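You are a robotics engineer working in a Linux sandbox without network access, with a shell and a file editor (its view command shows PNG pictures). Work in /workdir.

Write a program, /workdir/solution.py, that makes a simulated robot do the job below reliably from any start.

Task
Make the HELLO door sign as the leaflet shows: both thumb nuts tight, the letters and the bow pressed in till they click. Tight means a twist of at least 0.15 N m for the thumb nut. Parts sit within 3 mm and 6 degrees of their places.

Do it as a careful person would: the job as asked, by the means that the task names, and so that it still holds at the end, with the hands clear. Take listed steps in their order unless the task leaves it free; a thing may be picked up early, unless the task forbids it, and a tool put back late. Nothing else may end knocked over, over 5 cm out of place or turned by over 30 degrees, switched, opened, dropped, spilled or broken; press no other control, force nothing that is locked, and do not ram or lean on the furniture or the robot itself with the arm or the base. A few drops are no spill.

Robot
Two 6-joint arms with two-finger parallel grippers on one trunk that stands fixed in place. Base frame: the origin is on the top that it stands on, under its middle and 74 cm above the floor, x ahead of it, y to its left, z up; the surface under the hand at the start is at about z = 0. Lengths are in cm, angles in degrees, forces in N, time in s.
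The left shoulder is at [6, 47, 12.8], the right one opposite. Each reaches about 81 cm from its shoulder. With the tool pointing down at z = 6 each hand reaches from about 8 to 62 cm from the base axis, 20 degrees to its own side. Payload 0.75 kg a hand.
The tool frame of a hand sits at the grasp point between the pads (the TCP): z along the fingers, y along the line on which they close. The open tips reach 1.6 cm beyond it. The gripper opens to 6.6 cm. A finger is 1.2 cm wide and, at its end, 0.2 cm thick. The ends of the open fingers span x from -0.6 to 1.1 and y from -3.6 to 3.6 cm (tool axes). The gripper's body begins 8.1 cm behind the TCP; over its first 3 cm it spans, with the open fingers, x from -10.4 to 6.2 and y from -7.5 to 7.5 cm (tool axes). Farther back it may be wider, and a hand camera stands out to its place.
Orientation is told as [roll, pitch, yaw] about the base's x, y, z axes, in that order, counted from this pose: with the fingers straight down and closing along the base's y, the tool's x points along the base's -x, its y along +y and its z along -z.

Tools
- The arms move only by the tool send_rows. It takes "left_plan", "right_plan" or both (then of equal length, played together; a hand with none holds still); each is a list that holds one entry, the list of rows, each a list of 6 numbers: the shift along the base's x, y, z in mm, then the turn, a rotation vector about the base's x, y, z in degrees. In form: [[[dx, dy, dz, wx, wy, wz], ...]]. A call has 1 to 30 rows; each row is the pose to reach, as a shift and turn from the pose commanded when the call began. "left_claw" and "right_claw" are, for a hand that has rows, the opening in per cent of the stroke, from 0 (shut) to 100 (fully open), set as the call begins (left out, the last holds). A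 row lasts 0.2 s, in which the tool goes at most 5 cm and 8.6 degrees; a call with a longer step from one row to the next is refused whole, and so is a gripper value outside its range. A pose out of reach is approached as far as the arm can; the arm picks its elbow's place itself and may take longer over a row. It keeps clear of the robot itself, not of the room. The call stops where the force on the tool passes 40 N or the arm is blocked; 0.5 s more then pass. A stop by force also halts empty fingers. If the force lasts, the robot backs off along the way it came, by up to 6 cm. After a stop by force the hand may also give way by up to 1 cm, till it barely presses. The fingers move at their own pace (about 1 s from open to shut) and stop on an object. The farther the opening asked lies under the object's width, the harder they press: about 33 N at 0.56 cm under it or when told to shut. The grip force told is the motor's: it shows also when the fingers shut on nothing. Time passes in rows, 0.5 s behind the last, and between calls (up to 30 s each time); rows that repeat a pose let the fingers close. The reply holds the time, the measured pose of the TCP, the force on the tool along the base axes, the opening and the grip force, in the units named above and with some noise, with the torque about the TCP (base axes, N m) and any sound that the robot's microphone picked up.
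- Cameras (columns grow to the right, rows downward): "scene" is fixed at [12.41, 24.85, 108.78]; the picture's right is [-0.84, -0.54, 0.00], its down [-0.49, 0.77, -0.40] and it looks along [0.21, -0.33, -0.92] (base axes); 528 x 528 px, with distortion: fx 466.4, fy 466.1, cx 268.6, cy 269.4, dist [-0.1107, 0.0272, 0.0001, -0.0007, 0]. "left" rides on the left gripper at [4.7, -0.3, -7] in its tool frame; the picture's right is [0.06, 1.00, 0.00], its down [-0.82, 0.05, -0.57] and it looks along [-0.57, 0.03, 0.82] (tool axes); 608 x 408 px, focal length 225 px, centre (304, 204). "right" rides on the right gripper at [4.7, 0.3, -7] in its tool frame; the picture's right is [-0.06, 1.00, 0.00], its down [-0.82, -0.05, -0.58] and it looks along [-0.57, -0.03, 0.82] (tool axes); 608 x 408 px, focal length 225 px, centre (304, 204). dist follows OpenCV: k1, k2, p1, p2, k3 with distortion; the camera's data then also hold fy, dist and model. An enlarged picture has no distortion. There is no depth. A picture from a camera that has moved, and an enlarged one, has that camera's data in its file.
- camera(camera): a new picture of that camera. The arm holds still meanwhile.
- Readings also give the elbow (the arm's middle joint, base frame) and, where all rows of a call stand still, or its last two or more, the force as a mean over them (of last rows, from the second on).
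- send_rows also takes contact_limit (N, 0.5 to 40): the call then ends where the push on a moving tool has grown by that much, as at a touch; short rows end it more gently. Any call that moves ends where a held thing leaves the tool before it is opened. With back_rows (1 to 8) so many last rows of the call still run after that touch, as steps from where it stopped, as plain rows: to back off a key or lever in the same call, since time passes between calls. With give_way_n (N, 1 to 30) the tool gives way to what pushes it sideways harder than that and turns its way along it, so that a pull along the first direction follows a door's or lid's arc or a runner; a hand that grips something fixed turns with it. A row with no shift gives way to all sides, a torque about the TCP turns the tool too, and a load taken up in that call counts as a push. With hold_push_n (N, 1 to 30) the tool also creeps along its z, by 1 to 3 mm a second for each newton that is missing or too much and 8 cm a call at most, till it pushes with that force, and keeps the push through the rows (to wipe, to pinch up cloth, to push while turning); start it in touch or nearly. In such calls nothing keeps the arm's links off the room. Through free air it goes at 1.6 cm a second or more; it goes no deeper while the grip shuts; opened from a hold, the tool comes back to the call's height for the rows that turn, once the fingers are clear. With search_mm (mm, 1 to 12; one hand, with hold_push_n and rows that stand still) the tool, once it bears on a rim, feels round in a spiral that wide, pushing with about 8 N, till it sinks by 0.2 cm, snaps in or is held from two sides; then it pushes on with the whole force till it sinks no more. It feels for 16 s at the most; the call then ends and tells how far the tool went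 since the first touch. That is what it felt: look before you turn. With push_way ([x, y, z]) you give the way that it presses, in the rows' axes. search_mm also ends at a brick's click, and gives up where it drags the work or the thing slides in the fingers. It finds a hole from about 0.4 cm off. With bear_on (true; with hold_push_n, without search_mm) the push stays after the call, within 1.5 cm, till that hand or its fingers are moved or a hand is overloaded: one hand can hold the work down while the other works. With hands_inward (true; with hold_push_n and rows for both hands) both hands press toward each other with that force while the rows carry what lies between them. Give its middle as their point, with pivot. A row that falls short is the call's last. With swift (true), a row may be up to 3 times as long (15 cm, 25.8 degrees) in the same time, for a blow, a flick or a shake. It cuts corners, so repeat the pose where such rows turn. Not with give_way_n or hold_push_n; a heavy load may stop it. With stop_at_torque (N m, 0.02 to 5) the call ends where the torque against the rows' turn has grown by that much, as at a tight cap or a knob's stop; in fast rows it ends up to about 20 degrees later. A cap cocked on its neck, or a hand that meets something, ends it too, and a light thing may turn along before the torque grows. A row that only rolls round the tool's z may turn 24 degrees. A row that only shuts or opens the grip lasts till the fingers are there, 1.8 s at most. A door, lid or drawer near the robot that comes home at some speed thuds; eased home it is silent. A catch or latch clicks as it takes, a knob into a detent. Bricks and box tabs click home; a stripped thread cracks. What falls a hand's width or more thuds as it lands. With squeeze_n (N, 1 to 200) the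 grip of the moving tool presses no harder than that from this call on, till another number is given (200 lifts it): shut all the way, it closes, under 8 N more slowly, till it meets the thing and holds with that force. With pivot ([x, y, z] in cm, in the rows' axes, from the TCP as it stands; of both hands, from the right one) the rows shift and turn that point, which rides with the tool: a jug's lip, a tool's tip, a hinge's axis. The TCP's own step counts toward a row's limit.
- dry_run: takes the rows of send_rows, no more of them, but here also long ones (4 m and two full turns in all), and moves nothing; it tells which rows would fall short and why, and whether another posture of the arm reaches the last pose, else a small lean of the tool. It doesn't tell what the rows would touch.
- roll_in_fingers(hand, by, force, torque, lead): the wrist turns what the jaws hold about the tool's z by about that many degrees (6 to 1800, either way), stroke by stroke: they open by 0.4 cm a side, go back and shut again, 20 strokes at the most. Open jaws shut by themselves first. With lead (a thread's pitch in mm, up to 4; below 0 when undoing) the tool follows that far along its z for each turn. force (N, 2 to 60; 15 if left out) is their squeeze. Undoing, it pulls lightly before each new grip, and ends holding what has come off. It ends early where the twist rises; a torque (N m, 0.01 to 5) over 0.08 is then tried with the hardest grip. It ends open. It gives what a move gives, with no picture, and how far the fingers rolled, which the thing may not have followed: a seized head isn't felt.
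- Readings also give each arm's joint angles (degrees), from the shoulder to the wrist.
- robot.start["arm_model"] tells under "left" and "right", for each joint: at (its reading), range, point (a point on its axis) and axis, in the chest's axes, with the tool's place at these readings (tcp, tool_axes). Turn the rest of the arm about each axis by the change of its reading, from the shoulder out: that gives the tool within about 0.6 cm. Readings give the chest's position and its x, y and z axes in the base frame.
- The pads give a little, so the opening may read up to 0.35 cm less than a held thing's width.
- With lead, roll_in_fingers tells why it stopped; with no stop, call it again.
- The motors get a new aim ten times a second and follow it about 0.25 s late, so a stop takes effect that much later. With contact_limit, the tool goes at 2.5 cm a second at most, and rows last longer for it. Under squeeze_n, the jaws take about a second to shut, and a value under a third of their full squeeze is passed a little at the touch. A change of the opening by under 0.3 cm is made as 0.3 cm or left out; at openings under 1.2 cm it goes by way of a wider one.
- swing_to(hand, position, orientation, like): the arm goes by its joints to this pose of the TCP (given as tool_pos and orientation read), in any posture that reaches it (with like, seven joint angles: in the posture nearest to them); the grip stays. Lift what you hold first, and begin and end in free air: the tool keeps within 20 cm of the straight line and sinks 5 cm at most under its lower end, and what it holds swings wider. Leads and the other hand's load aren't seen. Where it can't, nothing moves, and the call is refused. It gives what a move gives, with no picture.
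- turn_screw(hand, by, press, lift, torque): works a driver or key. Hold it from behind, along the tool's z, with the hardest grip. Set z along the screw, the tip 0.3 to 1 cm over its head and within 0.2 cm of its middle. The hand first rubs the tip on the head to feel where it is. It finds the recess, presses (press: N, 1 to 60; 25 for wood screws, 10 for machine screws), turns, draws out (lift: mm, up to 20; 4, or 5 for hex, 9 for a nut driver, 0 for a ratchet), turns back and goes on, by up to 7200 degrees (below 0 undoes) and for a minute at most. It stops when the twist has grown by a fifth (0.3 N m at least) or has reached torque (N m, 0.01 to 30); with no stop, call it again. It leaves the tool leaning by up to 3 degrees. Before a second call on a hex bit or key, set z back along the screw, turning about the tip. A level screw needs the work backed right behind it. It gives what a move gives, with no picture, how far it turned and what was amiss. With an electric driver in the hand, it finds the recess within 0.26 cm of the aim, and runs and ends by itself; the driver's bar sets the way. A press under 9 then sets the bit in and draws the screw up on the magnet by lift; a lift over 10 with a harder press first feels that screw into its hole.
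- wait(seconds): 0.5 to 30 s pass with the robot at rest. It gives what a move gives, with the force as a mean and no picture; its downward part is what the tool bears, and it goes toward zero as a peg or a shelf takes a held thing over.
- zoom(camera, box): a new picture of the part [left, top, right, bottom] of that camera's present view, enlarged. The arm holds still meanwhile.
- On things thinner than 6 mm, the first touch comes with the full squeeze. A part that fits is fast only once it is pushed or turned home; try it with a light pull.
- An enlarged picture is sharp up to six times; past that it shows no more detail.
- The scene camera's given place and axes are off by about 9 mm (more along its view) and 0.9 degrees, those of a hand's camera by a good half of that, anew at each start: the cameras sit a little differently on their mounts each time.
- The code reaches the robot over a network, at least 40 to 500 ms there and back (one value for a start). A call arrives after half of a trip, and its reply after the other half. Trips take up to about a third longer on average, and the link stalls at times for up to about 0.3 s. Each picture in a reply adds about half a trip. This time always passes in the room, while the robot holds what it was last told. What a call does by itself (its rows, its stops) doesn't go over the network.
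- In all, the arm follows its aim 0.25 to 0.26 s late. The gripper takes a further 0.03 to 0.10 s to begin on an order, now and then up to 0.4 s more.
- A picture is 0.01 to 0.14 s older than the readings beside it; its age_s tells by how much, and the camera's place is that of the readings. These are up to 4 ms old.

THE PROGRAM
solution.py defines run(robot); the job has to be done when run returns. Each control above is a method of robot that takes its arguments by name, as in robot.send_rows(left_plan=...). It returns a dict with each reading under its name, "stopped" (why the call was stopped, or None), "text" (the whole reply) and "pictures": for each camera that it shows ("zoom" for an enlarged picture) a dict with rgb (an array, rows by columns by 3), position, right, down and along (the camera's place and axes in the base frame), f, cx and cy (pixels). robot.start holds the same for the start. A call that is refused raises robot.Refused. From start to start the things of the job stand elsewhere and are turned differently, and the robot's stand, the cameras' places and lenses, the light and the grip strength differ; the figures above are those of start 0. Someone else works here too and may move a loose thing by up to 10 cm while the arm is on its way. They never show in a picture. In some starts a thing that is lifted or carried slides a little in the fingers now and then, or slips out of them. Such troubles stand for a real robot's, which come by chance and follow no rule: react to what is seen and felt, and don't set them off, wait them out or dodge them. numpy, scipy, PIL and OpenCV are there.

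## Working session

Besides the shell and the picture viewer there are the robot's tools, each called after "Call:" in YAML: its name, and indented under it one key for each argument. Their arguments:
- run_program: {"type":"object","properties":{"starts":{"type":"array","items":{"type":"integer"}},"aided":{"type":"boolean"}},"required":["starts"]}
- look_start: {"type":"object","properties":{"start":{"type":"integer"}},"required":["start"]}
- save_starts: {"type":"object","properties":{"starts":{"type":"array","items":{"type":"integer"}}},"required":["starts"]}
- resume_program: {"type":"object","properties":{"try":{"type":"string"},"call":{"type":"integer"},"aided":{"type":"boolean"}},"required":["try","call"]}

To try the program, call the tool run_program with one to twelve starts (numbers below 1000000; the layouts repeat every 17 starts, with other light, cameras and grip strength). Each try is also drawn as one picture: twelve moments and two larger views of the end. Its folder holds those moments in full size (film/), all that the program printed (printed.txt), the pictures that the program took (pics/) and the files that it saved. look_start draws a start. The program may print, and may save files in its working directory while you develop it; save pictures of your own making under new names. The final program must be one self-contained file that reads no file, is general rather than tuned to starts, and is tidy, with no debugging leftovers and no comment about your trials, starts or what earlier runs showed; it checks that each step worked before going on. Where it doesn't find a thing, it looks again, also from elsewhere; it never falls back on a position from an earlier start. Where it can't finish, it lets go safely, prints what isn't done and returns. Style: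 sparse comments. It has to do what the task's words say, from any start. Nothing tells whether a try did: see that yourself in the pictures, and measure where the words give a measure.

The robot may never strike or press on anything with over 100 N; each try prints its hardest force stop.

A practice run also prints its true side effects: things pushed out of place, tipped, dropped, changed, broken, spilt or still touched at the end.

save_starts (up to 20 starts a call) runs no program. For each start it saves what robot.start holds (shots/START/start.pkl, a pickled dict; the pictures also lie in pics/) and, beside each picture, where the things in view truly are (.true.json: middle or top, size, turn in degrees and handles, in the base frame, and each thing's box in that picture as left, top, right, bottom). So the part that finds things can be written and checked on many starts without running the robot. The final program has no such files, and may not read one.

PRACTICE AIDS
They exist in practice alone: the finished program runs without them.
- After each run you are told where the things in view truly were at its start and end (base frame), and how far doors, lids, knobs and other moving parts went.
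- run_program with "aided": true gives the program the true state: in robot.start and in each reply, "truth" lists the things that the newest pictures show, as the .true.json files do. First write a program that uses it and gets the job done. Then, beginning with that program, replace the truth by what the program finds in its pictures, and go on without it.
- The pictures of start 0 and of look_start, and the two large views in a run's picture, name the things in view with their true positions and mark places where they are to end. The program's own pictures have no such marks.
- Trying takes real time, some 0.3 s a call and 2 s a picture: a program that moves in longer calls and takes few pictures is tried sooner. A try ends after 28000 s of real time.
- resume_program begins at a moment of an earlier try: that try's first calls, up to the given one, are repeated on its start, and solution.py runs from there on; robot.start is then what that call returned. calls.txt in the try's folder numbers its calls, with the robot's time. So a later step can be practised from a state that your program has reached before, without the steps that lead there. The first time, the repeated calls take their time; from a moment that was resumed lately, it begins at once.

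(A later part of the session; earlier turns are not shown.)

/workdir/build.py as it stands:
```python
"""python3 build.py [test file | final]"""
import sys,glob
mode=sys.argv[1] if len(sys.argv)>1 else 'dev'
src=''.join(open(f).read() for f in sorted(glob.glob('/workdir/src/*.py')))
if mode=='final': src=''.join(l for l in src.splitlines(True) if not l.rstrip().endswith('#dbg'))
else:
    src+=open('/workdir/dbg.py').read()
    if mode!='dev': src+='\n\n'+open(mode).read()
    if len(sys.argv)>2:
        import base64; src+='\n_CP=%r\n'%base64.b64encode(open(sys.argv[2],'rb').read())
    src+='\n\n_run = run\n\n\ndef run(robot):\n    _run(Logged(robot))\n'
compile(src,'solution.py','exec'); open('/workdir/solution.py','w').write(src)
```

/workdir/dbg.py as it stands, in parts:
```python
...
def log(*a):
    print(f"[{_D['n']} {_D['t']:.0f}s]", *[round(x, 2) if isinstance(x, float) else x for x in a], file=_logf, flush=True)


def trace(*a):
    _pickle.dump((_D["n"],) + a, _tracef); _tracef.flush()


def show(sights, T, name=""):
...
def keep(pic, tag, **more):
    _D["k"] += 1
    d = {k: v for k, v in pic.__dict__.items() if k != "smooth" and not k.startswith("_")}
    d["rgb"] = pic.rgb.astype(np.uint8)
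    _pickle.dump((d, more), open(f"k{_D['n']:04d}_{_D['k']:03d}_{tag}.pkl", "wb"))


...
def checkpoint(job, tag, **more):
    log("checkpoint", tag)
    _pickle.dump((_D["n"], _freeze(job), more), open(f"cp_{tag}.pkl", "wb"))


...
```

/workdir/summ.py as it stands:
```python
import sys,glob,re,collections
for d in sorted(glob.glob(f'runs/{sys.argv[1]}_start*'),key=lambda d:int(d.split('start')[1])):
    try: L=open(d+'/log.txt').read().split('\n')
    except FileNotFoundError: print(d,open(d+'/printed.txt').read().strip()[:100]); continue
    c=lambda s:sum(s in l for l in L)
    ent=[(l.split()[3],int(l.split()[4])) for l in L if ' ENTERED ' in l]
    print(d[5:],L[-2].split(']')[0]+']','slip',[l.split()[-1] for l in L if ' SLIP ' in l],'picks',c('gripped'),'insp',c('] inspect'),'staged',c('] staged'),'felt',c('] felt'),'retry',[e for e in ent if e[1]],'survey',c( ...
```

Call:
run_program:
  starts: [97,98,99,100,101,102,103,104,105,106,107,108]

```text
start 97: the program ran to its end; ended at 1174 s after 557 calls; force stops 0; side effects: none; picture: runs/047_start97/film.png
truly, at the start (base frame, cm): sign plank middle [50.5, 20.5, 1.5], turned -90.0 degrees; leaf spray middle [39.5, 21.0, 1.7], turned -86.0 degrees; thumb nut middle [36.5, -34.6, 2.0], turned 90.0 degrees; thumb nut middle [19.2, -27.8, 1.1], turned 22.0 degrees; h-shaped letter middle [36.0, -47.3, 1.8], turned -129.0 degrees; e-shaped letter middle [44.3, -56.5, 1.4], turned 6.0 degrees; l-shaped letter middle [25.3, -29.6, 1.8], turned 1.0 degrees; l-shaped letter middle [51.5, -30.6, 1.8], turned 76.0 degrees; o-shaped letter middle [52.5, -40.7, 1.8], turned 50.0 degrees; yellow bow middle [23.1, 19.1, 3.1], turned 139.0 degrees; door round middle [38.4, -9.0, 2.5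], turned -90.0 degrees; sign board middle [38.0, -9.0, 1.4], turned -90.0 degrees
truly, at the end (base frame, cm): sign plank middle [35.7, -9.4, 2.7], turned -89.0 degrees; leaf spray middle [46.1, -9.2, 2.9], turned -89.0 degrees; thumb nut middle [35.8, -22.5, 4.4], turned 2.0 degrees; thumb nut middle [35.4, 3.7, 4.4], turned 53.0 degrees; h-shaped letter middle [35.6, -1.0, 3.7], turned -89.0 degrees; e-shaped letter middle [35.6, -5.2, 3.7], turned -89.0 degrees; l-shaped letter middle [35.7, -9.4, 3.7], turned -89.0 degrees; l-shaped letter middle [35.7, -13.6, 3.7], turned -89.0 degrees; o-shaped letter middle [35.8, -17.8, 3.7], turned -90.0 degrees; yellow bow middle [44.9, -9.2, 4.2], turned -89.0 degrees
The sign is made.

start 98: the program ran to its end; ended at 1358 s after 582 calls; force stops 0; side effects: none; picture: runs/047_start98/film.png
truly, at the start (base frame, cm): sign plank middle [47.8, 29.4, 1.5], turned -90.0 degrees; leaf spray middle [35.3, 19.4, 1.7], turned 121.0 degrees; thumb nut middle [22.9, -38.7, 2.0], turned -165.0 degrees; thumb nut middle [31.4, -50.4, 2.0], turned -10.0 degrees; h-shaped letter middle [54.2, -50.4, 1.8], turned 66.0 degrees; e-shaped letter middle [33.3, -31.5, 1.8], turned 29.0 degrees; l-shaped letter middle [25.0, -47.9, 1.8], turned 154.0 degrees; l-shaped letter middle [44.8, -50.4, 1.8], turned -83.0 degrees; o-shaped letter middle [41.7, -42.0, 1.8], turned -164.0 degrees; yellow bow middle [20.9, 19.6, 1.6], turned 106.0 degrees
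truly, at the end (base frame, cm): sign plank middle [35.7, -8.9, 2.7], turned -87.0 degrees; leaf spray middle [46.2, -8.4, 2.9], turned -87.0 degrees; thumb nut middle [36.4, -22.1, 4.4], turned 105.0 degrees; thumb nut middle [35.0, 4.1, 4.4], turned -2.0 degrees; h-shaped letter middle [35.3, -0.5, 3.7], turned 93.0 degrees; e-shaped letter middle [35.5, -4.7, 3.7], turned -87.0 degrees; l-shaped letter middle [36.0, -13.1, 3.7], turned -86.0 degrees; l-shaped letter middle [35.7, -8.9, 3.7], turned -87.0 degrees; o-shaped letter middle [36.2, -17.3, 3.7], turned 93.0 degrees; yellow bow middle [45.0, -8.5, 4.2], turned -87.0 degrees
The sign is made.

start 99: the program ran to its end; ended at 1366 s after 592 calls; force stops 0; side effects: none; picture: runs/047_start99/film.png
truly, at the start (base frame, cm): sign plank middle [50.5, 20.5, 1.5], turned -90.0 degrees; leaf spray middle [40.3, 22.9, 1.7], turned -72.0 degrees; thumb nut middle [31.3, -29.6, 2.0], turned -68.0 degrees; thumb nut middle [40.3, -31.2, 2.0], turned 164.0 degrees; h-shaped letter middle [29.6, -42.3, 1.8], turned -91.0 degrees; e-shaped letter middle [25.7, -49.2, 1.8], turned 163.0 degrees; l-shaped letter middle [37.4, -40.9, 1.8], turned -180.0 degrees; l-shaped letter middle [37.0, -56.2, 1.5], turned 149.0 degrees; o-shaped letter middle [51.3, -32.0, 1.8], turned 96.0 degrees; yellow bow middle [19.8, 21.9, 1.8], turned -117.0 degrees; door round middle [38.4, -9.0, 2.5], turned -90.0 degrees; sign board middle [38.0, -9.0, 1.4], turned -90.0 degrees
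truly, at the end (base frame, cm): sign plank middle [35.7, -9.2, 2.7], turned -91.0 degrees; leaf spray middle [46.3, -9.4, 2.9], turned 89.0 degrees; thumb nut middle [36.0, 3.9, 4.4], turned -52.0 degrees; thumb nut middle [35.5, -22.3, 4.4], turned 65.0 degrees; h-shaped letter middle [35.9, -0.8, 3.7], turned -92.0 degrees; e-shaped letter middle [35.8, -5.0, 3.7], turned -91.0 degrees; l-shaped letter middle [35.7, -9.2, 3.7], turned -91.0 degrees; l-shaped letter middle [35.6, -13.4, 3.7], turned -91.0 degrees; o-shaped letter middle [35.5, -17.6, 3.7], turned -91.0 degrees; yellow bow middle [45.0, -9.4, 4.2], turned -91.0 degrees
The sign is made.

start 100: the program ran to its end; ended at 1193 s after 564 calls; force stops 0; side effects: none; picture: runs/047_start100/film.png
truly, at the start (base frame, cm): sign plank middle [56.2, 27.5, 1.5], turned -179.0 degrees; leaf spray middle [34.5, 17.6, 1.7], turned -88.0 degrees; thumb nut middle [38.7, -47.0, 2.0], turned -81.0 degrees; thumb nut middle [20.8, -30.8, 2.0], turned 154.0 degrees; h-shaped letter middle [53.3, -47.4, 1.8], turned 132.0 degrees; e-shaped letter middle [43.1, -55.6, 1.6], turned 123.0 degrees; l-shaped letter middle [49.1, -38.4, 1.8], turned 103.0 degrees; l-shaped letter middle [38.9, -37.8, 1.8], turned 36.0 degrees; o-shaped letter middle [21.4, -43.4, 1.8], turned -122.0 degrees; yellow bow middle [20.8, 12.2, 2.5], turned -179.0 degrees; door round middle [38.4, -9.0, 2.5], turned -90.0 degrees; sign board middle [38.0, -9.0, 1.4], turned -90.0 degrees
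truly, at the end (base frame, cm): sign plank middle [35.8, -9.4, 2.7], turned -87.0 degrees; leaf spray middle [46.3, -8.7, 2.9], turned -87.0 degrees; thumb nut middle [36.5, -22.4, 4.4], turned -167.0 degrees; thumb nut middle [35.0, 3.7, 4.4], turned 177.0 degrees; h-shaped letter middle [35.3, -1.0, 3.7], turned 93.0 degrees; e-shaped letter middle [35.6, -5.2, 3.7], turned -87.0 degrees; l-shaped letter middle [36.0, -13.6, 3.7], turned -87.0 degrees; l-shaped letter middle [35.8, -9.4, 3.7], turned -87.0 degrees; o-shaped letter middle [36.3, -17.8, 3.7], turned 93.0 degrees; yellow bow middle [45.0, -8.8, 4.2], turned -87.0 degrees
The sign is made.

start 101: the program ran to its end; ended at 1143 s after 583 calls; force stops 0; side effects: none; picture: runs/047_start101/film.png
truly, at the start (base frame, cm): sign plank middle [50.5, 20.5, 1.5], turned -90.0 degrees; leaf spray middle [39.5, 21.0, 1.7], turned -86.0 degrees; thumb nut middle [49.3, -54.3, 2.0], turned -165.0 degrees; thumb nut middle [39.2, -53.8, 2.0], turned 130.0 degrees; h-shaped letter middle [31.5, -48.4, 1.8], turned 59.0 degrees; e-shaped letter middle [35.7, -31.5, 1.8], turned 126.0 degrees; l-shaped letter middle [18.2, -37.9, 0.9], turned -173.0 degrees; l-shaped letter middle [49.6, -31.9, 1.8], turned 74.0 degrees; o-shaped letter middle [55.3, -49.8, 1.8], turned -150.0 degrees; yellow bow middle [23.0, 17.3, 2.7], turned 11.0 degrees
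truly, at the end (base frame, cm): sign plank middle [35.5, -8.8, 2.7], turned -90.0 degrees; leaf spray middle [46.0, -8.7, 2.9], turned 91.0 degrees; thumb nut middle [35.6, -21.8, 4.4], turned 102.0 degrees; thumb nut middle [35.4, 4.4, 4.4], turned -146.0 degrees; h-shaped letter middle [35.4, -0.4, 3.7], turned -90.0 degrees; e-shaped letter middle [35.5, -4.6, 3.7], turned -90.0 degrees; l-shaped letter middle [35.5, -13.0, 3.7], turned -90.0 degrees; l-shaped letter middle [35.5, -8.8, 3.7], turned -90.0 degrees; o-shaped letter middle [35.5, -17.2, 3.7], turned 90.0 degrees; yellow bow middle [44.8, -8.6, 4.2], turned -90.0 degrees
The sign is made.

start 102: the program ran to its end; ended at 1111 s after 562 calls; force stops 0; side effects: none; picture: runs/047_start102/film.png
truly, at the start (base frame, cm): sign plank middle [50.5, 20.5, 1.5], turned -90.0 degrees; leaf spray middle [37.3, 24.5, 1.7], turned -52.0 degrees; thumb nut middle [40.2, -47.6, 2.0], turned 76.0 degrees; thumb nut middle [20.9, -35.0, 2.0], turned 80.0 degrees; h-shaped letter middle [55.4, -34.4, 1.8], turned 94.0 degrees; e-shaped letter middle [46.3, -49.0, 1.8], turned -136.0 degrees; l-shaped letter middle [59.0, -41.6, 0.9], turned -36.0 degrees; l-shaped letter middle [28.0, -45.6, 1.8], turned 47.0 degrees; o-shaped letter middle [50.2, -42.2, 1.8], turned 53.0 degrees; yellow bow middle [18.3, 12.4, 1.7], turned -173.0 degrees; door round middle [38.4, -9.0, 2.5], turned -90.0 degrees; sign board middle [38.0, -9.0, 1.4], turned -90.0 degrees
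truly, at the end (base frame, cm): sign plank middle [35.2, -9.3, 2.7], turned -90.0 degrees; leaf spray middle [45.7, -9.2, 2.9], turned 90.0 degrees; thumb nut middle [35.3, -22.3, 4.4], turned -22.0 degrees; thumb nut middle [35.2, 3.9, 4.4], turned 84.0 degrees; h-shaped letter middle [35.1, -0.9, 3.7], turned 90.0 degrees; e-shaped letter middle [35.2, -5.1, 3.7], turned -89.0 degrees; l-shaped letter middle [35.3, -13.5, 3.7], turned -90.0 degrees; l-shaped letter middle [35.2, -9.3, 3.7], turned -89.0 degrees; o-shaped letter middle [35.3, -17.7, 3.7], turned -90.0 degrees; yellow bow middle [44.5, -9.2, 4.2], turned -90.0 degrees
The sign is made.

start 103: the program ran to its end; ended at 1072 s after 574 calls; force stops 0; side effects: none; picture: runs/047_start103/film.png
truly, at the start (base frame, cm): sign plank middle [50.5, 20.5, 1.5], turned -90.0 degrees; leaf spray middle [39.5, 21.0, 1.7], turned -86.0 degrees; thumb nut middle [28.2, -49.5, 2.0], turned 70.0 degrees; thumb nut middle [53.3, -35.9, 2.0], turned 112.0 degrees; h-shaped letter middle [51.4, -30.5, 1.8], turned 100.0 degrees; e-shaped letter middle [52.8, -46.5, 1.8], turned 135.0 degrees; l-shaped letter middle [43.9, -34.1, 1.8], turned -113.0 degrees; l-shaped letter middle [25.6, -33.1, 1.8], turned 68.0 degrees; o-shaped letter middle [49.1, -55.6, 1.6], turned 78.0 degrees; yellow bow middle [31.8, 16.2, 2.2], turned 89.0 degrees
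truly, at the end (base frame, cm): sign plank middle [35.4, -9.3, 2.7], turned -89.0 degrees; leaf spray middle [45.9, -9.1, 2.9], turned 91.0 degrees; thumb nut middle [35.6, -22.4, 4.4], turned -21.0 degrees; thumb nut middle [35.2, 3.8, 4.4], turned 133.0 degrees; h-shaped letter middle [35.2, -0.9, 3.7], turned 91.0 degrees; e-shaped letter middle [35.3, -5.1, 3.7], turned -89.0 degrees; l-shaped letter middle [35.5, -13.5, 3.7], turned -89.0 degrees; l-shaped letter middle [35.4, -9.3, 3.7], turned -89.0 degrees; o-shaped letter middle [35.5, -17.7, 3.7], turned -89.0 degrees; yellow bow middle [44.7, -9.1, 4.2], turned -89.0 degrees
The sign is made.

start 104: the program ran to its end; ended at 1243 s after 566 calls; force stops 0; side effects: none; picture: runs/047_start104/film.png
truly, at the start (base frame, cm): sign plank middle [50.5, 20.5, 1.5], turned -90.0 degrees; leaf spray middle [39.5, 21.0, 1.7], turned -86.0 degrees; thumb nut middle [36.0, -34.4, 2.0], turned -151.0 degrees; thumb nut middle [32.8, -42.9, 2.0], turned 10.0 degrees; h-shaped letter middle [28.2, -49.3, 1.8], turned -95.0 degrees; e-shaped letter middle [37.3, -27.8, 1.8], turned 96.0 degrees; l-shaped letter middle [50.7, -51.9, 1.8], turned -113.0 degrees; l-shaped letter middle [18.1, -42.1, 0.9], turned -168.0 degrees; o-shaped letter middle [42.0, -41.6, 1.8], turned 52.0 degrees; yellow bow middle [24.7, 22.6, 2.2], turned 178.0 degrees
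truly, at the end (base frame, cm): sign plank middle [35.7, -9.2, 2.7], turned -91.0 degrees; leaf spray middle [46.2, -9.4, 2.9], turned 89.0 degrees; thumb nut middle [36.0, 3.9, 4.4], turned -144.0 degrees; thumb nut middle [35.4, -22.2, 4.4], turned -99.0 degrees; h-shaped letter middle [35.9, -0.8, 3.7], turned -91.0 degrees; e-shaped letter middle [35.8, -5.0, 3.7], turned -91.0 degrees; l-shaped letter middle [35.7, -9.2, 3.7], turned -91.0 degrees; l-shaped letter middle [35.6, -13.4, 3.7], turned -91.0 degrees; o-shaped letter middle [35.5, -17.6, 3.7], turned -91.0 degrees; yellow bow middle [45.0, -9.4, 4.2], turned -92.0 degrees
The sign is made.

start 105: the program ran to its end; ended at 1091 s after 537 calls; force stops 0; side effects: none; picture: runs/047_start105/film.png
truly, at the start (base frame, cm): sign plank middle [50.5, 20.5, 1.5], turned -90.0 degrees; leaf spray middle [37.9, 25.5, 1.7], turned 80.0 degrees; thumb nut middle [26.0, -44.8, 2.0], turned -132.0 degrees; thumb nut middle [46.6, -54.3, 2.0], turned -168.0 degrees; h-shaped letter middle [56.2, -35.4, 1.6], turned -76.0 degrees; e-shaped letter middle [34.6, -34.1, 1.8], turned -116.0 degrees; l-shaped letter middle [36.2, -54.0, 1.8], turned -28.0 degrees; l-shaped letter middle [45.4, -44.1, 1.8], turned 90.0 degrees; o-shaped letter middle [25.8, -28.8, 1.8], turned 104.0 degrees; yellow bow middle [23.1, 13.0, 2.2], turned -28.0 degrees
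truly, at the end (base frame, cm): sign plank middle [35.5, -9.4, 2.7], turned -88.0 degrees; leaf spray middle [45.9, -8.9, 2.9], turned -88.0 degrees; thumb nut middle [35.9, -22.4, 4.4], turned 132.0 degrees; thumb nut middle [34.9, 3.8, 4.4], turned -138.0 degrees; h-shaped letter middle [35.1, -1.0, 3.7], turned -87.0 degrees; e-shaped letter middle [35.3, -5.2, 3.7], turned -88.0 degrees; l-shaped letter middle [35.6, -13.6, 3.7], turned -88.0 degrees; l-shaped letter middle [35.5, -9.4, 3.7], turned -88.0 degrees; o-shaped letter middle [35.8, -17.8, 3.7], turned -88.0 degrees; yellow bow middle [44.7, -9.0, 4.2], turned -88.0 degrees
The sign is made.

start 106: the program ran to its end; ended at 1181 s after 534 calls; force stops 0; side effects: none; picture: runs/047_start106/film.png
truly, at the start (base frame, cm): sign plank middle [49.3, 21.6, 1.5], turned 93.0 degrees; leaf spray middle [36.0, 12.9, 1.7], turned -51.0 degrees; thumb nut middle [52.4, -35.5, 2.0], turned 153.0 degrees; thumb nut middle [35.2, -35.5, 2.0], turned -178.0 degrees; h-shaped letter middle [35.9, -55.6, 1.8], turned -42.0 degrees; e-shaped letter middle [23.4, -36.3, 1.8], turned 179.0 degrees; l-shaped letter middle [40.6, -38.9, 1.8], turned -154.0 degrees; l-shaped letter middle [53.8, -55.3, 1.8], turned 169.0 degrees; o-shaped letter middle [27.9, -55.4, 1.8], turned 6.0 degrees; yellow bow middle [19.8, 11.9, 2.5], turned 178.0 degrees; door round middle [38.4, -14.0, 2.5], turned -90.0 degrees; sign board middle [38.0, -14.0, 1.4], turned -90.0 degrees
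truly, at the end (base frame, cm): sign plank middle [35.3, -13.8, 2.7], turned -92.0 degrees; leaf spray middle [45.7, -14.2, 2.9], turned -92.0 degrees; thumb nut middle [35.7, -0.8, 4.4], turned -116.0 degrees; thumb nut middle [34.8, -27.0, 4.4], turned 84.0 degrees; h-shaped letter middle [35.5, -5.4, 3.7], turned -92.0 degrees; e-shaped letter middle [35.4, -9.6, 3.7], turned -92.0 degrees; l-shaped letter middle [35.3, -13.8, 3.7], turned -92.0 degrees; l-shaped letter middle [35.2, -18.0, 3.7], turned -92.0 degrees; o-shaped letter middle [35.0, -22.2, 3.7], turned -92.0 degrees; yellow bow middle [44.5, -14.2, 4.2], turned -91.0 degrees; door round middle [38.1, -14.0, 2.5], turned -92.0 degrees; sign board middle [38.0, -14.0, 1.4], turned -90.0 degrees
The sign is made.

start 107: the program ran to its end; ended at 1090 s after 575 calls; force stops 0; side effects: none; picture: runs/047_start107/film.png
truly, at the start (base frame, cm): sign plank middle [50.5, 20.5, 1.5], turned -90.0 degrees; leaf spray middle [39.4, 25.6, 1.7], turned -86.0 degrees; thumb nut middle [56.8, -39.4, 1.1], turned -167.0 degrees; thumb nut middle [48.4, -46.0, 2.0], turned -66.0 degrees; h-shaped letter middle [51.0, -35.8, 1.8], turned 49.0 degrees; e-shaped letter middle [37.0, -42.6, 1.8], turned -153.0 degrees; l-shaped letter middle [25.7, -48.6, 1.8], turned -58.0 degrees; l-shaped letter middle [20.3, -30.2, 1.8], turned 94.0 degrees; o-shaped letter middle [22.2, -38.6, 1.8], turned -20.0 degrees; yellow bow middle [24.7, 14.9, 2.6], turned 73.0 degrees; door round middle [38.4, -9.0, 2.5], turned -90.0 degrees; sign board middle [38.0, -9.0, 1.4], turned -90.0 degrees
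truly, at the end (base frame, cm): sign plank middle [35.5, -9.4, 2.7], turned -88.0 degrees; leaf spray middle [46.0, -9.1, 2.9], turned -89.0 degrees; thumb nut middle [35.1, 3.7, 4.4], turned -138.0 degrees; thumb nut middle [35.8, -22.5, 4.4], turned -160.0 degrees; h-shaped letter middle [35.2, -1.0, 3.7], turned 92.0 degrees; e-shaped letter middle [35.3, -5.2, 3.7], turned -88.0 degrees; l-shaped letter middle [35.5, -9.4, 3.7], turned -88.0 degrees; l-shaped letter middle [35.6, -13.6, 3.7], turned -89.0 degrees; o-shaped letter middle [35.7, -17.8, 3.7], turned 92.0 degrees; yellow bow middle [44.7, -9.2, 4.2], turned -89.0 degrees
The sign is made.

start 108: the program ran to its end; ended at 1228 s after 632 calls; force stops 0; side effects: none; picture: runs/047_start108/film.png
truly, at the start (base frame, cm): sign plank middle [56.5, 28.3, 1.3], turned -94.0 degrees; leaf spray middle [41.9, 17.4, 1.7], turned 91.0 degrees; thumb nut middle [25.6, -46.7, 2.0], turned -98.0 degrees; thumb nut middle [47.6, -52.4, 2.0], turned -175.0 degrees; h-shaped letter middle [18.2, -31.3, 1.3], turned -125.0 degrees; e-shaped letter middle [56.3, -28.6, 1.6], turned 30.0 degrees; l-shaped letter middle [47.0, -31.1, 1.8], turned 56.0 degrees; l-shaped letter middle [40.1, -51.2, 1.8], turned 72.0 degrees; o-shaped letter middle [50.1, -41.4, 1.8], turned 58.0 degrees; yellow bow middle [20.5, 13.6, 1.6], turned 52.0 degrees; door round middle [38.4, -9.0, 2.5], turned -90.0 degrees; sign board middle [38.0, -9.0, 1.4], turned -90.0 degrees
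truly, at the end (base frame, cm): sign plank middle [35.2, -9.0, 2.7], turned -90.0 degrees; leaf spray middle [45.7, -9.0, 2.9], turned 90.0 degrees; thumb nut middle [35.1, 4.0, 4.4], turned -66.0 degrees; thumb nut middle [35.2, -22.2, 4.4], turned 98.0 degrees; h-shaped letter middle [35.2, -0.6, 3.7], turned 90.0 degrees; e-shaped letter middle [35.2, -4.8, 3.7], turned -90.0 degrees; l-shaped letter middle [35.2, -13.2, 3.7], turned -90.0 degrees; l-shaped letter middle [35.2, -9.0, 3.7], turned -89.0 degrees; o-shaped letter middle [35.3, -17.4, 3.7], turned -90.0 degrees; yellow bow middle [44.4, -9.0, 4.2], turned -90.0 degrees
The sign is made.
```

```bash
cd /workdir && python3 summ.py 047 | cut -c1-230; grep -h CAUGHT runs/047_*/log.txt | cut -c1-150
```

```text
047_start97 [555 1168s] slip [] picks 13 insp 13 staged 3 felt 3 retry [('plank', 1)] survey 1 reach 0 fstop 0 thud 0 | The sign is made.
047_start98 [581 1353s] slip [] picks 14 insp 14 staged 4 felt 3 retry [] survey 1 reach 0 fstop 0 thud 0 | The sign is made.
047_start99 [590 1358s] slip [] picks 14 insp 14 staged 4 felt 3 retry [('plank', 1)] survey 1 reach 0 fstop 0 thud 0 | The sign is made.
047_start100 [563 1188s] slip [] picks 14 insp 14 staged 4 felt 2 retry [] survey 1 reach 0 fstop 0 thud 0 | The sign is made.
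047_start101 [582 1138s] slip [] picks 14 insp 16 staged 4 felt 3 retry [] survey 1 reach 0 fstop 0 thud 0 | The sign is made.
047_start102 [560 1105s] slip [] picks 13 insp 14 staged 3 felt 0 retry [] survey 1 reach 0 fstop 0 thud 0 | The sign is made.
047_start103 [573 1068s] slip [] picks 14 insp 14 staged 4 felt 2 retry [] survey 1 reach 0 fstop 0 thud 0 | The sign is made.
047_start104 [565 1238s] slip [] picks 14 insp 14 staged 4 felt 4 retry [] survey 1 reach 0 fstop 0 thud 0 | The sign is made.
047_start105 [536 1086s] slip [] picks 13 insp 13 staged 3 felt 3 retry [] survey 1 reach 0 fstop 0 thud 0 | The sign is made.
047_start106 [532 1174s] slip [] picks 13 insp 13 staged 3 felt 3 retry [] survey 1 reach 0 fstop 0 thud 0 | The sign is made.
047_start107 [574 1085s] slip [] picks 13 insp 15 staged 3 felt 1 retry [] survey 1 reach 0 fstop 0 thud 0 | The sign is made.
047_start108 [631 1223s] slip ['nut', 'leaf'] picks 16 insp 18 staged 4 felt 1 retry [] survey 1 reach 0 fstop 0 thud 0 | The sign is made.
```

```bash
cd /workdir && python3 build.py final && cp solution.py good_047.py; grep -c "dbg\|truth\|pickle\|checkpoint(\|keep(\|trace(\| log(\|show(" solution.py; python3 -c "
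import runpy; print(runpy.run_path('solution.py')['run'])"; md5sum solution.py; ls runs | grep -o "start[0-9]*" | sed 's/start//' | sort -n | uniq | tail -3
```

```text
0
<function run at 0x7fa9f0974680>
3939038e20307dc71f62f1d2c10f9575  solution.py
106
107
108
```

```bash
cd /workdir && md5sum solution.py good_047.py && wc solution.py && ls runs | tail -15
```

```text
3939038e20307dc71f62f1d2c10f9575  solution.py
3939038e20307dc71f62f1d2c10f9575  good_047.py
 1929 12205 92606 solution.py
046_start94
046_start95
046_start96
047_start100
047_start101
047_start102
047_start103
047_start104
047_start105
047_start106
047_start107
047_start108
047_start97
047_start98
047_start99
```

```bash
cd /workdir && sed -n 1,420p solution.py
```

```text
"""Builds the HELLO door sign: plank, thumb nuts, letters, leaf spray, bow.

Lengths are in cm, angles in radians unless named otherwise. Poses are 4 x 4 matrices.
"""
import copy
import re

import cv2
import numpy as np
from scipy.spatial.transform import Rotation

DEG = np.pi / 180
X, Y, Z = np.eye(3)


# ---------------------------------------------------------------- poses

def pose(t=(0, 0, 0), R=None):
    T = np.eye(4)
    T[:3, 3] = t
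    if R is not None:
        T[:3, :3] = R
    return T


def rot(v):
    return cv2.Rodrigues(np.asarray(v, float))[0]


def rotvec(R):
    return Rotation.from_matrix(R[:3, :3]).as_rotvec()


def turn(v):
    return pose(R=rot(v))


def inv(T):
    return pose(-T[:3, :3].T @ T[:3, 3], T[:3, :3].T)


def apply(T, P):
    return np.asarray(P, float) @ T[:3, :3].T + T[:3, 3]


def step(v):
    return pose(v[:3], rot(v[3:]))


def gap(A, B):
    """B as seen from A: shift and rotation vector."""
    D = inv(A) @ B
    return np.r_[D[:3, 3], rotvec(D)]


def norm(v):
    return float(np.linalg.norm(v))


def unit(v):
    return np.asarray(v, float) / norm(v)


def align(a, b):
    """The least rotation that takes direction a to b."""
    axis = np.cross(a, b)
    return rot(axis / max(norm(axis), 1e-9) * np.arctan2(norm(axis), np.dot(a, b)))


def heading(T):
    return np.arctan2(T[1, 0] - T[0, 1], T[0, 0] + T[1, 1])


def flat(x, y, z, yaw):
    return pose((x, y, z), rot(Z * yaw))


def lean(T):
    return np.arccos(np.clip(abs(T[2, 2]), 0, 1))


# ---------------------------------------------------------------- pictures and outline fitting

class Picture:
    def __init__(self, data):
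        self.rgb = np.asarray(data["rgb"], np.float32)
        self.size = np.array(self.rgb.shape[1::-1])
        self.f = float(data["f"])
        self.centre = np.array([data["cx"], data["cy"]], float) - 0.5
        self.lens = np.array([[self.f, 0, self.centre[0]], [0, self.f, self.centre[1]], [0, 0, 1]])
        self.dist = np.array(data.get("dist", np.zeros(5)), float)
        if self.dist.any():
            self.rgb = cv2.undistort(self.rgb, self.lens, self.dist)
        axes = np.array([data["right"], data["down"], data["along"]], float).T
        self.given = pose(data["position"], Rotation.from_matrix(axes).as_matrix())
        self.pose = self.given
        self.smooth = cv2.GaussianBlur(self.rgb, (0, 0), 0.7)
        self.hidden = np.zeros(self.rgb.shape[:2], np.uint8)

    def pixel(self, Q):
        return self.f * Q[..., :2] / np.maximum(Q[..., 2:], 0.3) + self.centre

    def project(self, P):
        return self.pixel(apply(inv(self.pose), P))

    def ray(self, uv):
        return unit(self.pose[:3, :3] @ np.r_[(np.asarray(uv) - self.centre) / self.f, 1])

    def on_level(self, uv, z):
        d, p = self.ray(uv), self.pose[:3, 3]
        return p + d * (z - p[2]) / d[2]

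    def box_round(self, P):
        """The zoom box that holds these points, in the camera's raw picture."""
        Q = apply(inv(self.pose), P)
        uv = cv2.projectPoints(Q, np.zeros(3), np.zeros(3), self.lens, self.dist)[0][:, 0]
        half = self.size / 2 * np.clip((np.ptp(uv, axis=0) / self.size).max(), 1 / 6, 1)
        middle = np.clip((uv.min(0) + uv.max(0)) / 2, half, self.size - half)
        return [int(v) for v in np.r_[middle - half, middle + half]]

    def plan(self, at, half, cell):
        """What a camera in the same place would see of this square when looking straight down."""
        view = copy.copy(self)
        view.size = (2 * np.ones(2) * half / cell).astype(int)
        view.pose, view.f = pose(self.pose[:3, 3], np.diag([1.0, -1, -1])), (self.pose[2, 3] - at[2]) / cell
        view.centre = np.zeros(2)
        view.centre = view.size / 2 - view.project(at)
        ij = np.dstack(np.meshgrid(*map(np.arange, view.size)))
        uv = self.project(apply(view.pose, np.dstack([(ij - view.centre) / view.f, np.ones(ij.shape[:2])])))
        blur = 0.4 * cell * self.f / norm(self.pose[:3, 3] - at)
        view.rgb = view.smooth = read(cv2.GaussianBlur(self.rgb, (0, 0), max(blur, 0.7)), uv)
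        view.hidden = (~self.sees(uv, self.hidden, 1)).astype(np.uint8)
        return view

    def sees(self, uv, mask, margin=4):
        ok = np.all((uv > margin) & (uv < self.size - 1 - margin), axis=-1)
        ij = np.clip(uv, 0, self.size - 1).round().astype(int)
        return ok & (mask[ij[..., 1], ij[..., 0]] == 0)


def read(image, uv):
    uv = uv.astype(np.float32)
    return cv2.remap(image, uv[..., 0], uv[..., 1], cv2.INTER_LINEAR, borderMode=cv2.BORDER_REPLICATE)


class Shape:
    """Flat faces (each a list of rings) whose outline shows as a step in the tint given (None: in any)."""

    def __init__(self, faces, tint, sheets=(), lines=None, weight=1.0):
        self.tint, self.weight = tint and np.array(tint, np.float32), weight
        self.faces = [[np.asarray(r, float) for r in f] for f in list(faces) + list(sheets)]
        self.two_sided = np.arange(len(self.faces)) >= len(faces)
        self.lines = None if lines is None else np.asarray(lines, float)
        rings = [r for f in self.faces for r in f]
        self.a = np.concatenate(rings)
        self.b = np.concatenate([np.roll(r, -1, 0) for r in rings])
        self.owner = np.concatenate([[i] * sum(map(len, f)) for i, f in enumerate(self.faces)])
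        self.normal = np.array([np.cross(f[0], np.roll(f[0], -1, 0)).sum(0) for f in self.faces])
        self.anchor = np.array([f[0].mean(0) for f in self.faces])
        middles = np.round((self.a + self.b) * 500)
        self.edge_id = np.unique(middles, axis=0, return_inverse=True)[1].ravel()
        self.middle = (self.a.min(0) + self.a.max(0)) / 2

    def facing(self, T):
        eye = inv(T)[:3, 3]
        return self.two_sided | (((eye - self.anchor) * self.normal).sum(1) > 0)

    def draw(self, mask, pic, T):
        T = inv(pic.pose) @ T
        for face, front in zip(self.faces, self.facing(T)):
            if front:
                rings = [np.clip(pic.pixel(apply(T, r)), -8000, 8000) for r in face]
                cv2.fillPoly(mask, [(r * 8).astype(np.int32) for r in rings], 1, shift=3)
        return mask

    @staticmethod
    def spread(pic, T, a, b, spacing):
        """Points along the segments: in the shape's frame, in the picture, and the normals there."""
        n = np.ceil(np.linalg.norm(b - a, axis=1) / 1.5).astype(int)
        i = np.repeat(np.arange(len(a)), n)
        d = (b - a)[i] / n[i, None]
        a = a[i] + d * (np.arange(len(i)) - np.repeat(np.cumsum(n) - n, n))[:, None]
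        qa, qb = apply(T, a), apply(T, a + d)
        ua, ub = pic.pixel(qa), pic.pixel(qb)
        length = np.linalg.norm(ub - ua, axis=1)
        near = np.all((np.maximum(ua, ub) > 0) & (np.minimum(ua, ub) < pic.size), axis=1)
        use = near & (np.minimum(qa[:, 2], qb[:, 2]) > 1)
        n = np.where(use, np.floor(length / spacing + np.arange(len(a)) * 0.618 % 1), 0).astype(int)
        i = np.repeat(np.arange(len(a)), n)
        s = (np.arange(len(i)) - np.repeat(np.cumsum(n) - n, n) + 0.5) / n[i]
        P = a[i] + d[i] * s[:, None]
        along = (ub - ua)[i] / length[i, None]
        return P, pic.pixel(apply(T, P)), along[:, ::-1] * (1, -1)

    def outline(self, pic, T, mask, spacing):
        front = self.facing(T)[self.owner]
        first = np.flatnonzero(front)[np.unique(self.edge_id[front], return_index=True)[1]]
        P, uv, n = self.spread(pic, T, self.a[first], self.b[first], spacing)
        keep = pic.sees(uv, mask)
        P, uv, n = P[keep], uv[keep], n[keep]
        if not len(P):
            return P, uv, n
        a = pic.pixel(apply(T, self.a[front])).astype(np.float32)
        b = pic.pixel(apply(T, self.b[front])).astype(np.float32)
        starts = np.flatnonzero(np.diff(self.owner[front], prepend=-1))
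        probe = np.r_[uv + 0.05 * n, uv - 0.05 * n].astype(np.float32)
        px, py = probe[:, :1], probe[:, 1:]
        rise = b[:, 1] - a[:, 1]
        slope = (b[:, 0] - a[:, 0]) / np.where(rise == 0, 1, rise)
        crossed = ((a[:, 1] > py) != (b[:, 1] > py)) & (px < a[:, 0] + (py - a[:, 1]) * slope)
        plus, minus = np.logical_xor.reduceat(crossed, starts, axis=1).any(1).reshape(2, -1)
        keep = plus != minus
        return P[keep], uv[keep], (n * np.where(plus, -1, 1)[:, None])[keep]


def profiles(pic, uv, n, reach):
    t = np.arange(-reach - 4, reach + 5.0)
    line = uv[:, None] + t[None, :, None] * n[:, None]
    side = (n[:, ::-1] * (1, -1))[:, None] * 1.5
    colour = (read(pic.smooth, line) + read(pic.smooth, line + side) + read(pic.smooth, line - side)) / 3
    return t, line, colour


def peaks(response, sharp, t, least):
    """The three best peaks of each row: where they lie, and how much each counts."""
    inner = response[:, 1:-1]
    top = np.where((inner > response[:, :-2]) & (inner >= response[:, 2:]), inner, 0)
    k = np.argsort(-top, axis=1)[:, :3]
    rows = np.arange(len(top))[:, None]
    strength = top[rows, k]
    k = k + 1
    lo, mid, hi = (sharp[rows, k + d] for d in (-1, 0, 1))
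    fine = np.clip((hi - lo) / (2 * np.maximum(2 * mid - lo - hi, 0.3 * np.abs(hi - lo) + 1e-6)), -1, 1)
    return t[k] + fine, np.where(strength > least, strength / (strength + 3 * least), 0)


def find_steps(pic, mask, uv, n, reach, tint):
    t, line, colour = profiles(pic, uv, n, reach)
    level = np.log(colour + 10)
    drop = (level[:, :-4] + level[:, 1:-3] - level[:, 3:-1] - level[:, 4:]) / 2
    response = np.linalg.norm(drop, axis=2) / 3 if tint is None else drop @ tint
    sharp = np.linalg.norm(colour[:, 1:-3] - colour[:, 3:-1], axis=2)
    seen = pic.sees(line, mask, 0)
    return peaks(response * (seen[:, :-4] & seen[:, 4:]), sharp, t[2:-2], 0.04)


def find_lines(pic, mask, uv, n, reach):
    t, line, colour = profiles(pic, uv, n, reach + 2)
    level = np.log(colour.mean(2) + 10)
    core = (level[:, 3:-5] + 2 * level[:, 4:-4] + level[:, 5:-3]) / 4
    response = np.minimum(level[:, :-8], level[:, 8:]) - core
    seen = pic.sees(line, mask, 0)
    return peaks(response * (seen[:, :-8] & seen[:, 8:]), -core, t[4:-4], 0.015)


class Sight:
    """One shape in one picture; `covers` lists (shape, pose) pairs that may hide it."""

    def __init__(self, pic, shape, covers=(), offset=None):
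        self.pic, self.shape = pic, shape
        self.offset = np.eye(4) if offset is None else offset
        self.mask = pic.hidden
        if covers:
            mask = np.zeros_like(pic.hidden)
            for other, T in covers:
                other.draw(mask, pic, T)
            self.mask = pic.hidden | cv2.dilate(mask, np.ones((7, 7), np.uint8))

    def measure(self, T, reach, spacing):
        pic, shape = self.pic, self.shape
        T = inv(pic.pose) @ T @ self.offset
        parts = []
        P, uv, n = shape.outline(pic, T, self.mask, spacing)
        if len(P):
            parts.append((P, uv, n) + find_steps(pic, self.mask, uv, n, reach, shape.tint))
        if shape.lines is not None:
            P, uv, n = shape.spread(pic, T, shape.lines[:, 0], shape.lines[:, 1], spacing)
            keep = pic.sees(uv, self.mask)
            P, uv, n = P[keep], uv[keep], n[keep]
            if len(P):
                found, strength = find_lines(pic, self.mask, uv, n, reach)
                glare = (strength[:, 0] == 0) & (read(pic.smooth, uv[None])[0].min(1) > 247)
                parts.append([x[~glare] for x in (P, uv, n, found, strength)])
        if not parts:
            return 0
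        P, uv, self.n, self.found, self.strength = (np.concatenate(x) for x in zip(*parts))
        self.P = apply(self.offset, P)
        self.found = self.found + (uv * self.n).sum(1)[:, None]
        return len(P)

    def residuals(self, T, scale):
        """Misses in pixels, their weights, and their change with a step of the pose."""
        T = inv(self.pic.pose) @ T
        Q = apply(T, self.P)
        miss = self.found - (self.pic.pixel(Q) * self.n).sum(1)[:, None]
        weight = self.strength / (1 + (miss / scale) ** 2) ** 2
        rows, best = np.arange(len(Q)), weight.argmax(1)
        g = np.c_[self.n, -(self.n * Q[:, :2]).sum(1) / Q[:, 2]] * (self.pic.f / Q[:, 2:])
        g = g @ T[:3, :3]
        return miss[rows, best], weight[rows, best], np.c_[g, np.cross(self.P, g)]


class Fit:
    """A pose, the share of the outline found there, and the uncertainty (cm, rad; own axes)."""

    def __init__(self, T, share=0.0, count=0, info=None):
        self.T, self.share, self.count = T, share, count
        self.sd = np.full(6, 9.0) if info is None else np.sqrt(np.diag(np.linalg.inv(info)))


def fit(sights, T, sd, reaches=(12, 6, 3, 3), prior=None, spacing=5):
    """Moves pose T until the outlines lie on the edges seen; sd tells how far the prior may be off."""
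    prior = T if prior is None else prior
    firm = np.diag(1 / np.asarray(sd, float) ** 2)
    for reach in reaches:
        seen = [s for s in sights if s.measure(T, reach, spacing * (1.6 if reach > 4 else 1))]
        if not seen:
            return Fit(T)
        for scale in np.maximum(reach * np.array([0.8, 0.6, 0.45, 0.35]), 1.2):
            info, pull = firm.copy(), firm @ gap(T, prior)
            misses = []
            for s in seen:
                miss, weight, J = s.residuals(T, scale)
                misses.append(np.where(weight > 0, np.abs(miss), 99))
                weight = weight * s.shape.weight / scale ** 2
                info += J.T @ (J * weight[:, None])
                pull += J.T @ (weight * miss)
            T = T @ step(np.linalg.solve(info, pull))
    misses = np.concatenate(misses)
    return Fit(T, float(np.mean(1 / (1 + (misses / 1.8) ** 4))), len(misses), info)


def slide(sights, T, span, turns=(0,), keep=1):
    """The poses near T, shifted across the view by up to span and turned about z, that suit the picture best."""
    pic = sights[0].pic
    centre = sights[0].shape.middle
    depth = apply(inv(pic.pose) @ T, centre)[2]
    reach = span * pic.f / depth
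    shrink = max(1.0, reach / 22)
    small = cv2.resize(pic.rgb, None, fx=1 / shrink, fy=1 / shrink, interpolation=cv2.INTER_AREA)
    small = np.log(cv2.GaussianBlur(small, (0, 0), 1.0) + 10)
    cover = cv2.resize(sights[0].mask.astype(np.float32), small.shape[1::-1], interpolation=cv2.INTER_AREA)
    clear = cv2.dilate(cover, np.ones((5, 5), np.uint8)) < 0.1
    slopes = []
    for s in sights:
        level = small @ s.shape.tint
        g = np.dstack([cv2.Sobel(level, cv2.CV_32F, 1, 0), cv2.Sobel(level, cv2.CV_32F, 0, 1)]) * clear[..., None]
        slopes.append(np.pad(g / (np.linalg.norm(g, axis=2, keepdims=True) + 0.25), ((1, 1), (1, 1), (0, 0))))
    axis = np.arange(-round(reach / shrink), round(reach / shrink) + 1)
    shifts = np.stack(np.meshgrid(axis, axis), -1).reshape(-1, 2)
    found = []
    for angle in turns:
        U = T @ pose(centre) @ turn(Z * angle) @ pose(-centre)
        score, count = np.zeros(len(shifts)), 1
        for s, g in zip(sights, slopes):
            _, uv, n = s.shape.outline(pic, inv(pic.pose) @ U @ s.offset, np.zeros_like(s.mask), max(6, 2 * shrink))
            if len(uv):
                seen = read(g, (uv[None] + 0.5) / shrink + 0.5 + shifts[:, None])
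                score += (np.maximum(-(seen * n).sum(2), 0) ** 2).sum(1)
                count += len(uv)
        best = score.argmax()
        move = pic.pose[:3, :3] @ np.r_[shifts[best] * shrink * depth / pic.f, 0]
        found.append((score[best] / count, pose(move) @ U))
    return [U for _, U in sorted(found, key=lambda f: -f[0])[:keep]]


# ---------------------------------------------------------------- the parts (x reads along the sign, y up the sign)

PINK, BROWN, WHITE = (0.6, -1.2, 0.6), (0.8, -1.3, 0.3), (-0.3, 0.1, 0.6)
GREEN, YELLOW, DARK = (-1.1, 0.9, 0.0), (0.45, 0.35, -0.8), (-0.3, -0.3, -0.1)
WOOD = (0.3, 0.0, -0.7)


def level_ring(ring, z):
    return np.c_[ring, np.full(len(ring), z)]


def walls(lower, upper):
    return [[[lower[i - 1], lower[i], upper[i], upper[i - 1]]] for i in range(len(lower))]


def prism(ring, z0, z1, holes=()):
    """Faces of an upright prism; ring and holes run anticlockwise."""
    rings = [np.array(ring, float)] + [np.array(h, float)[::-1] for h in holes]
    faces = [[level_ring(r, z1) for r in rings], [level_ring(r[::-1], z0) for r in rings]]
    for r in rings:
        faces += walls(level_ring(r, z0), level_ring(r, z1))
    return faces


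def lathe(profile, sides, at=(0, 0)):
    """Faces of a turned body, from (radius, z) pairs going up."""
    rings = [level_ring(circle(r, sides) + at, z) for r, z in profile]
    faces = [[rings[-1]], [rings[0][::-1]]]
    for lower, upper in zip(rings, rings[1:]):
        faces += walls(lower, upper)
    return faces


def circle(radius, sides):
    a = np.arange(sides) * 2 * np.pi / sides
    return radius * np.c_[np.cos(a), np.sin(a)]


def box(w, h, cut=0.0):
    w, h = w / 2, h / 2
    half = [(w - cut, -h), (w, cut - h), (w, h - cut), (w - cut, h)] if cut else [(w, -h), (w, h)]
    return np.r_[half, -np.array(half)]


def grown(ring, by):
    ring = np.array(ring, float)
    d = np.roll(ring, -1, 0) - ring
    n = d[:, ::-1] * (1, -1) / np.linalg.norm(d, axis=1)[:, None]
    before = np.roll(n, 1, 0)
    return ring + by * (n + before) / (1 + (n * before).sum(1))[:, None]


def strip(a, b):
    return [[[a[i], a[i + 1], b[i + 1], b[i]]] for i in range(len(a) - 1)]
```

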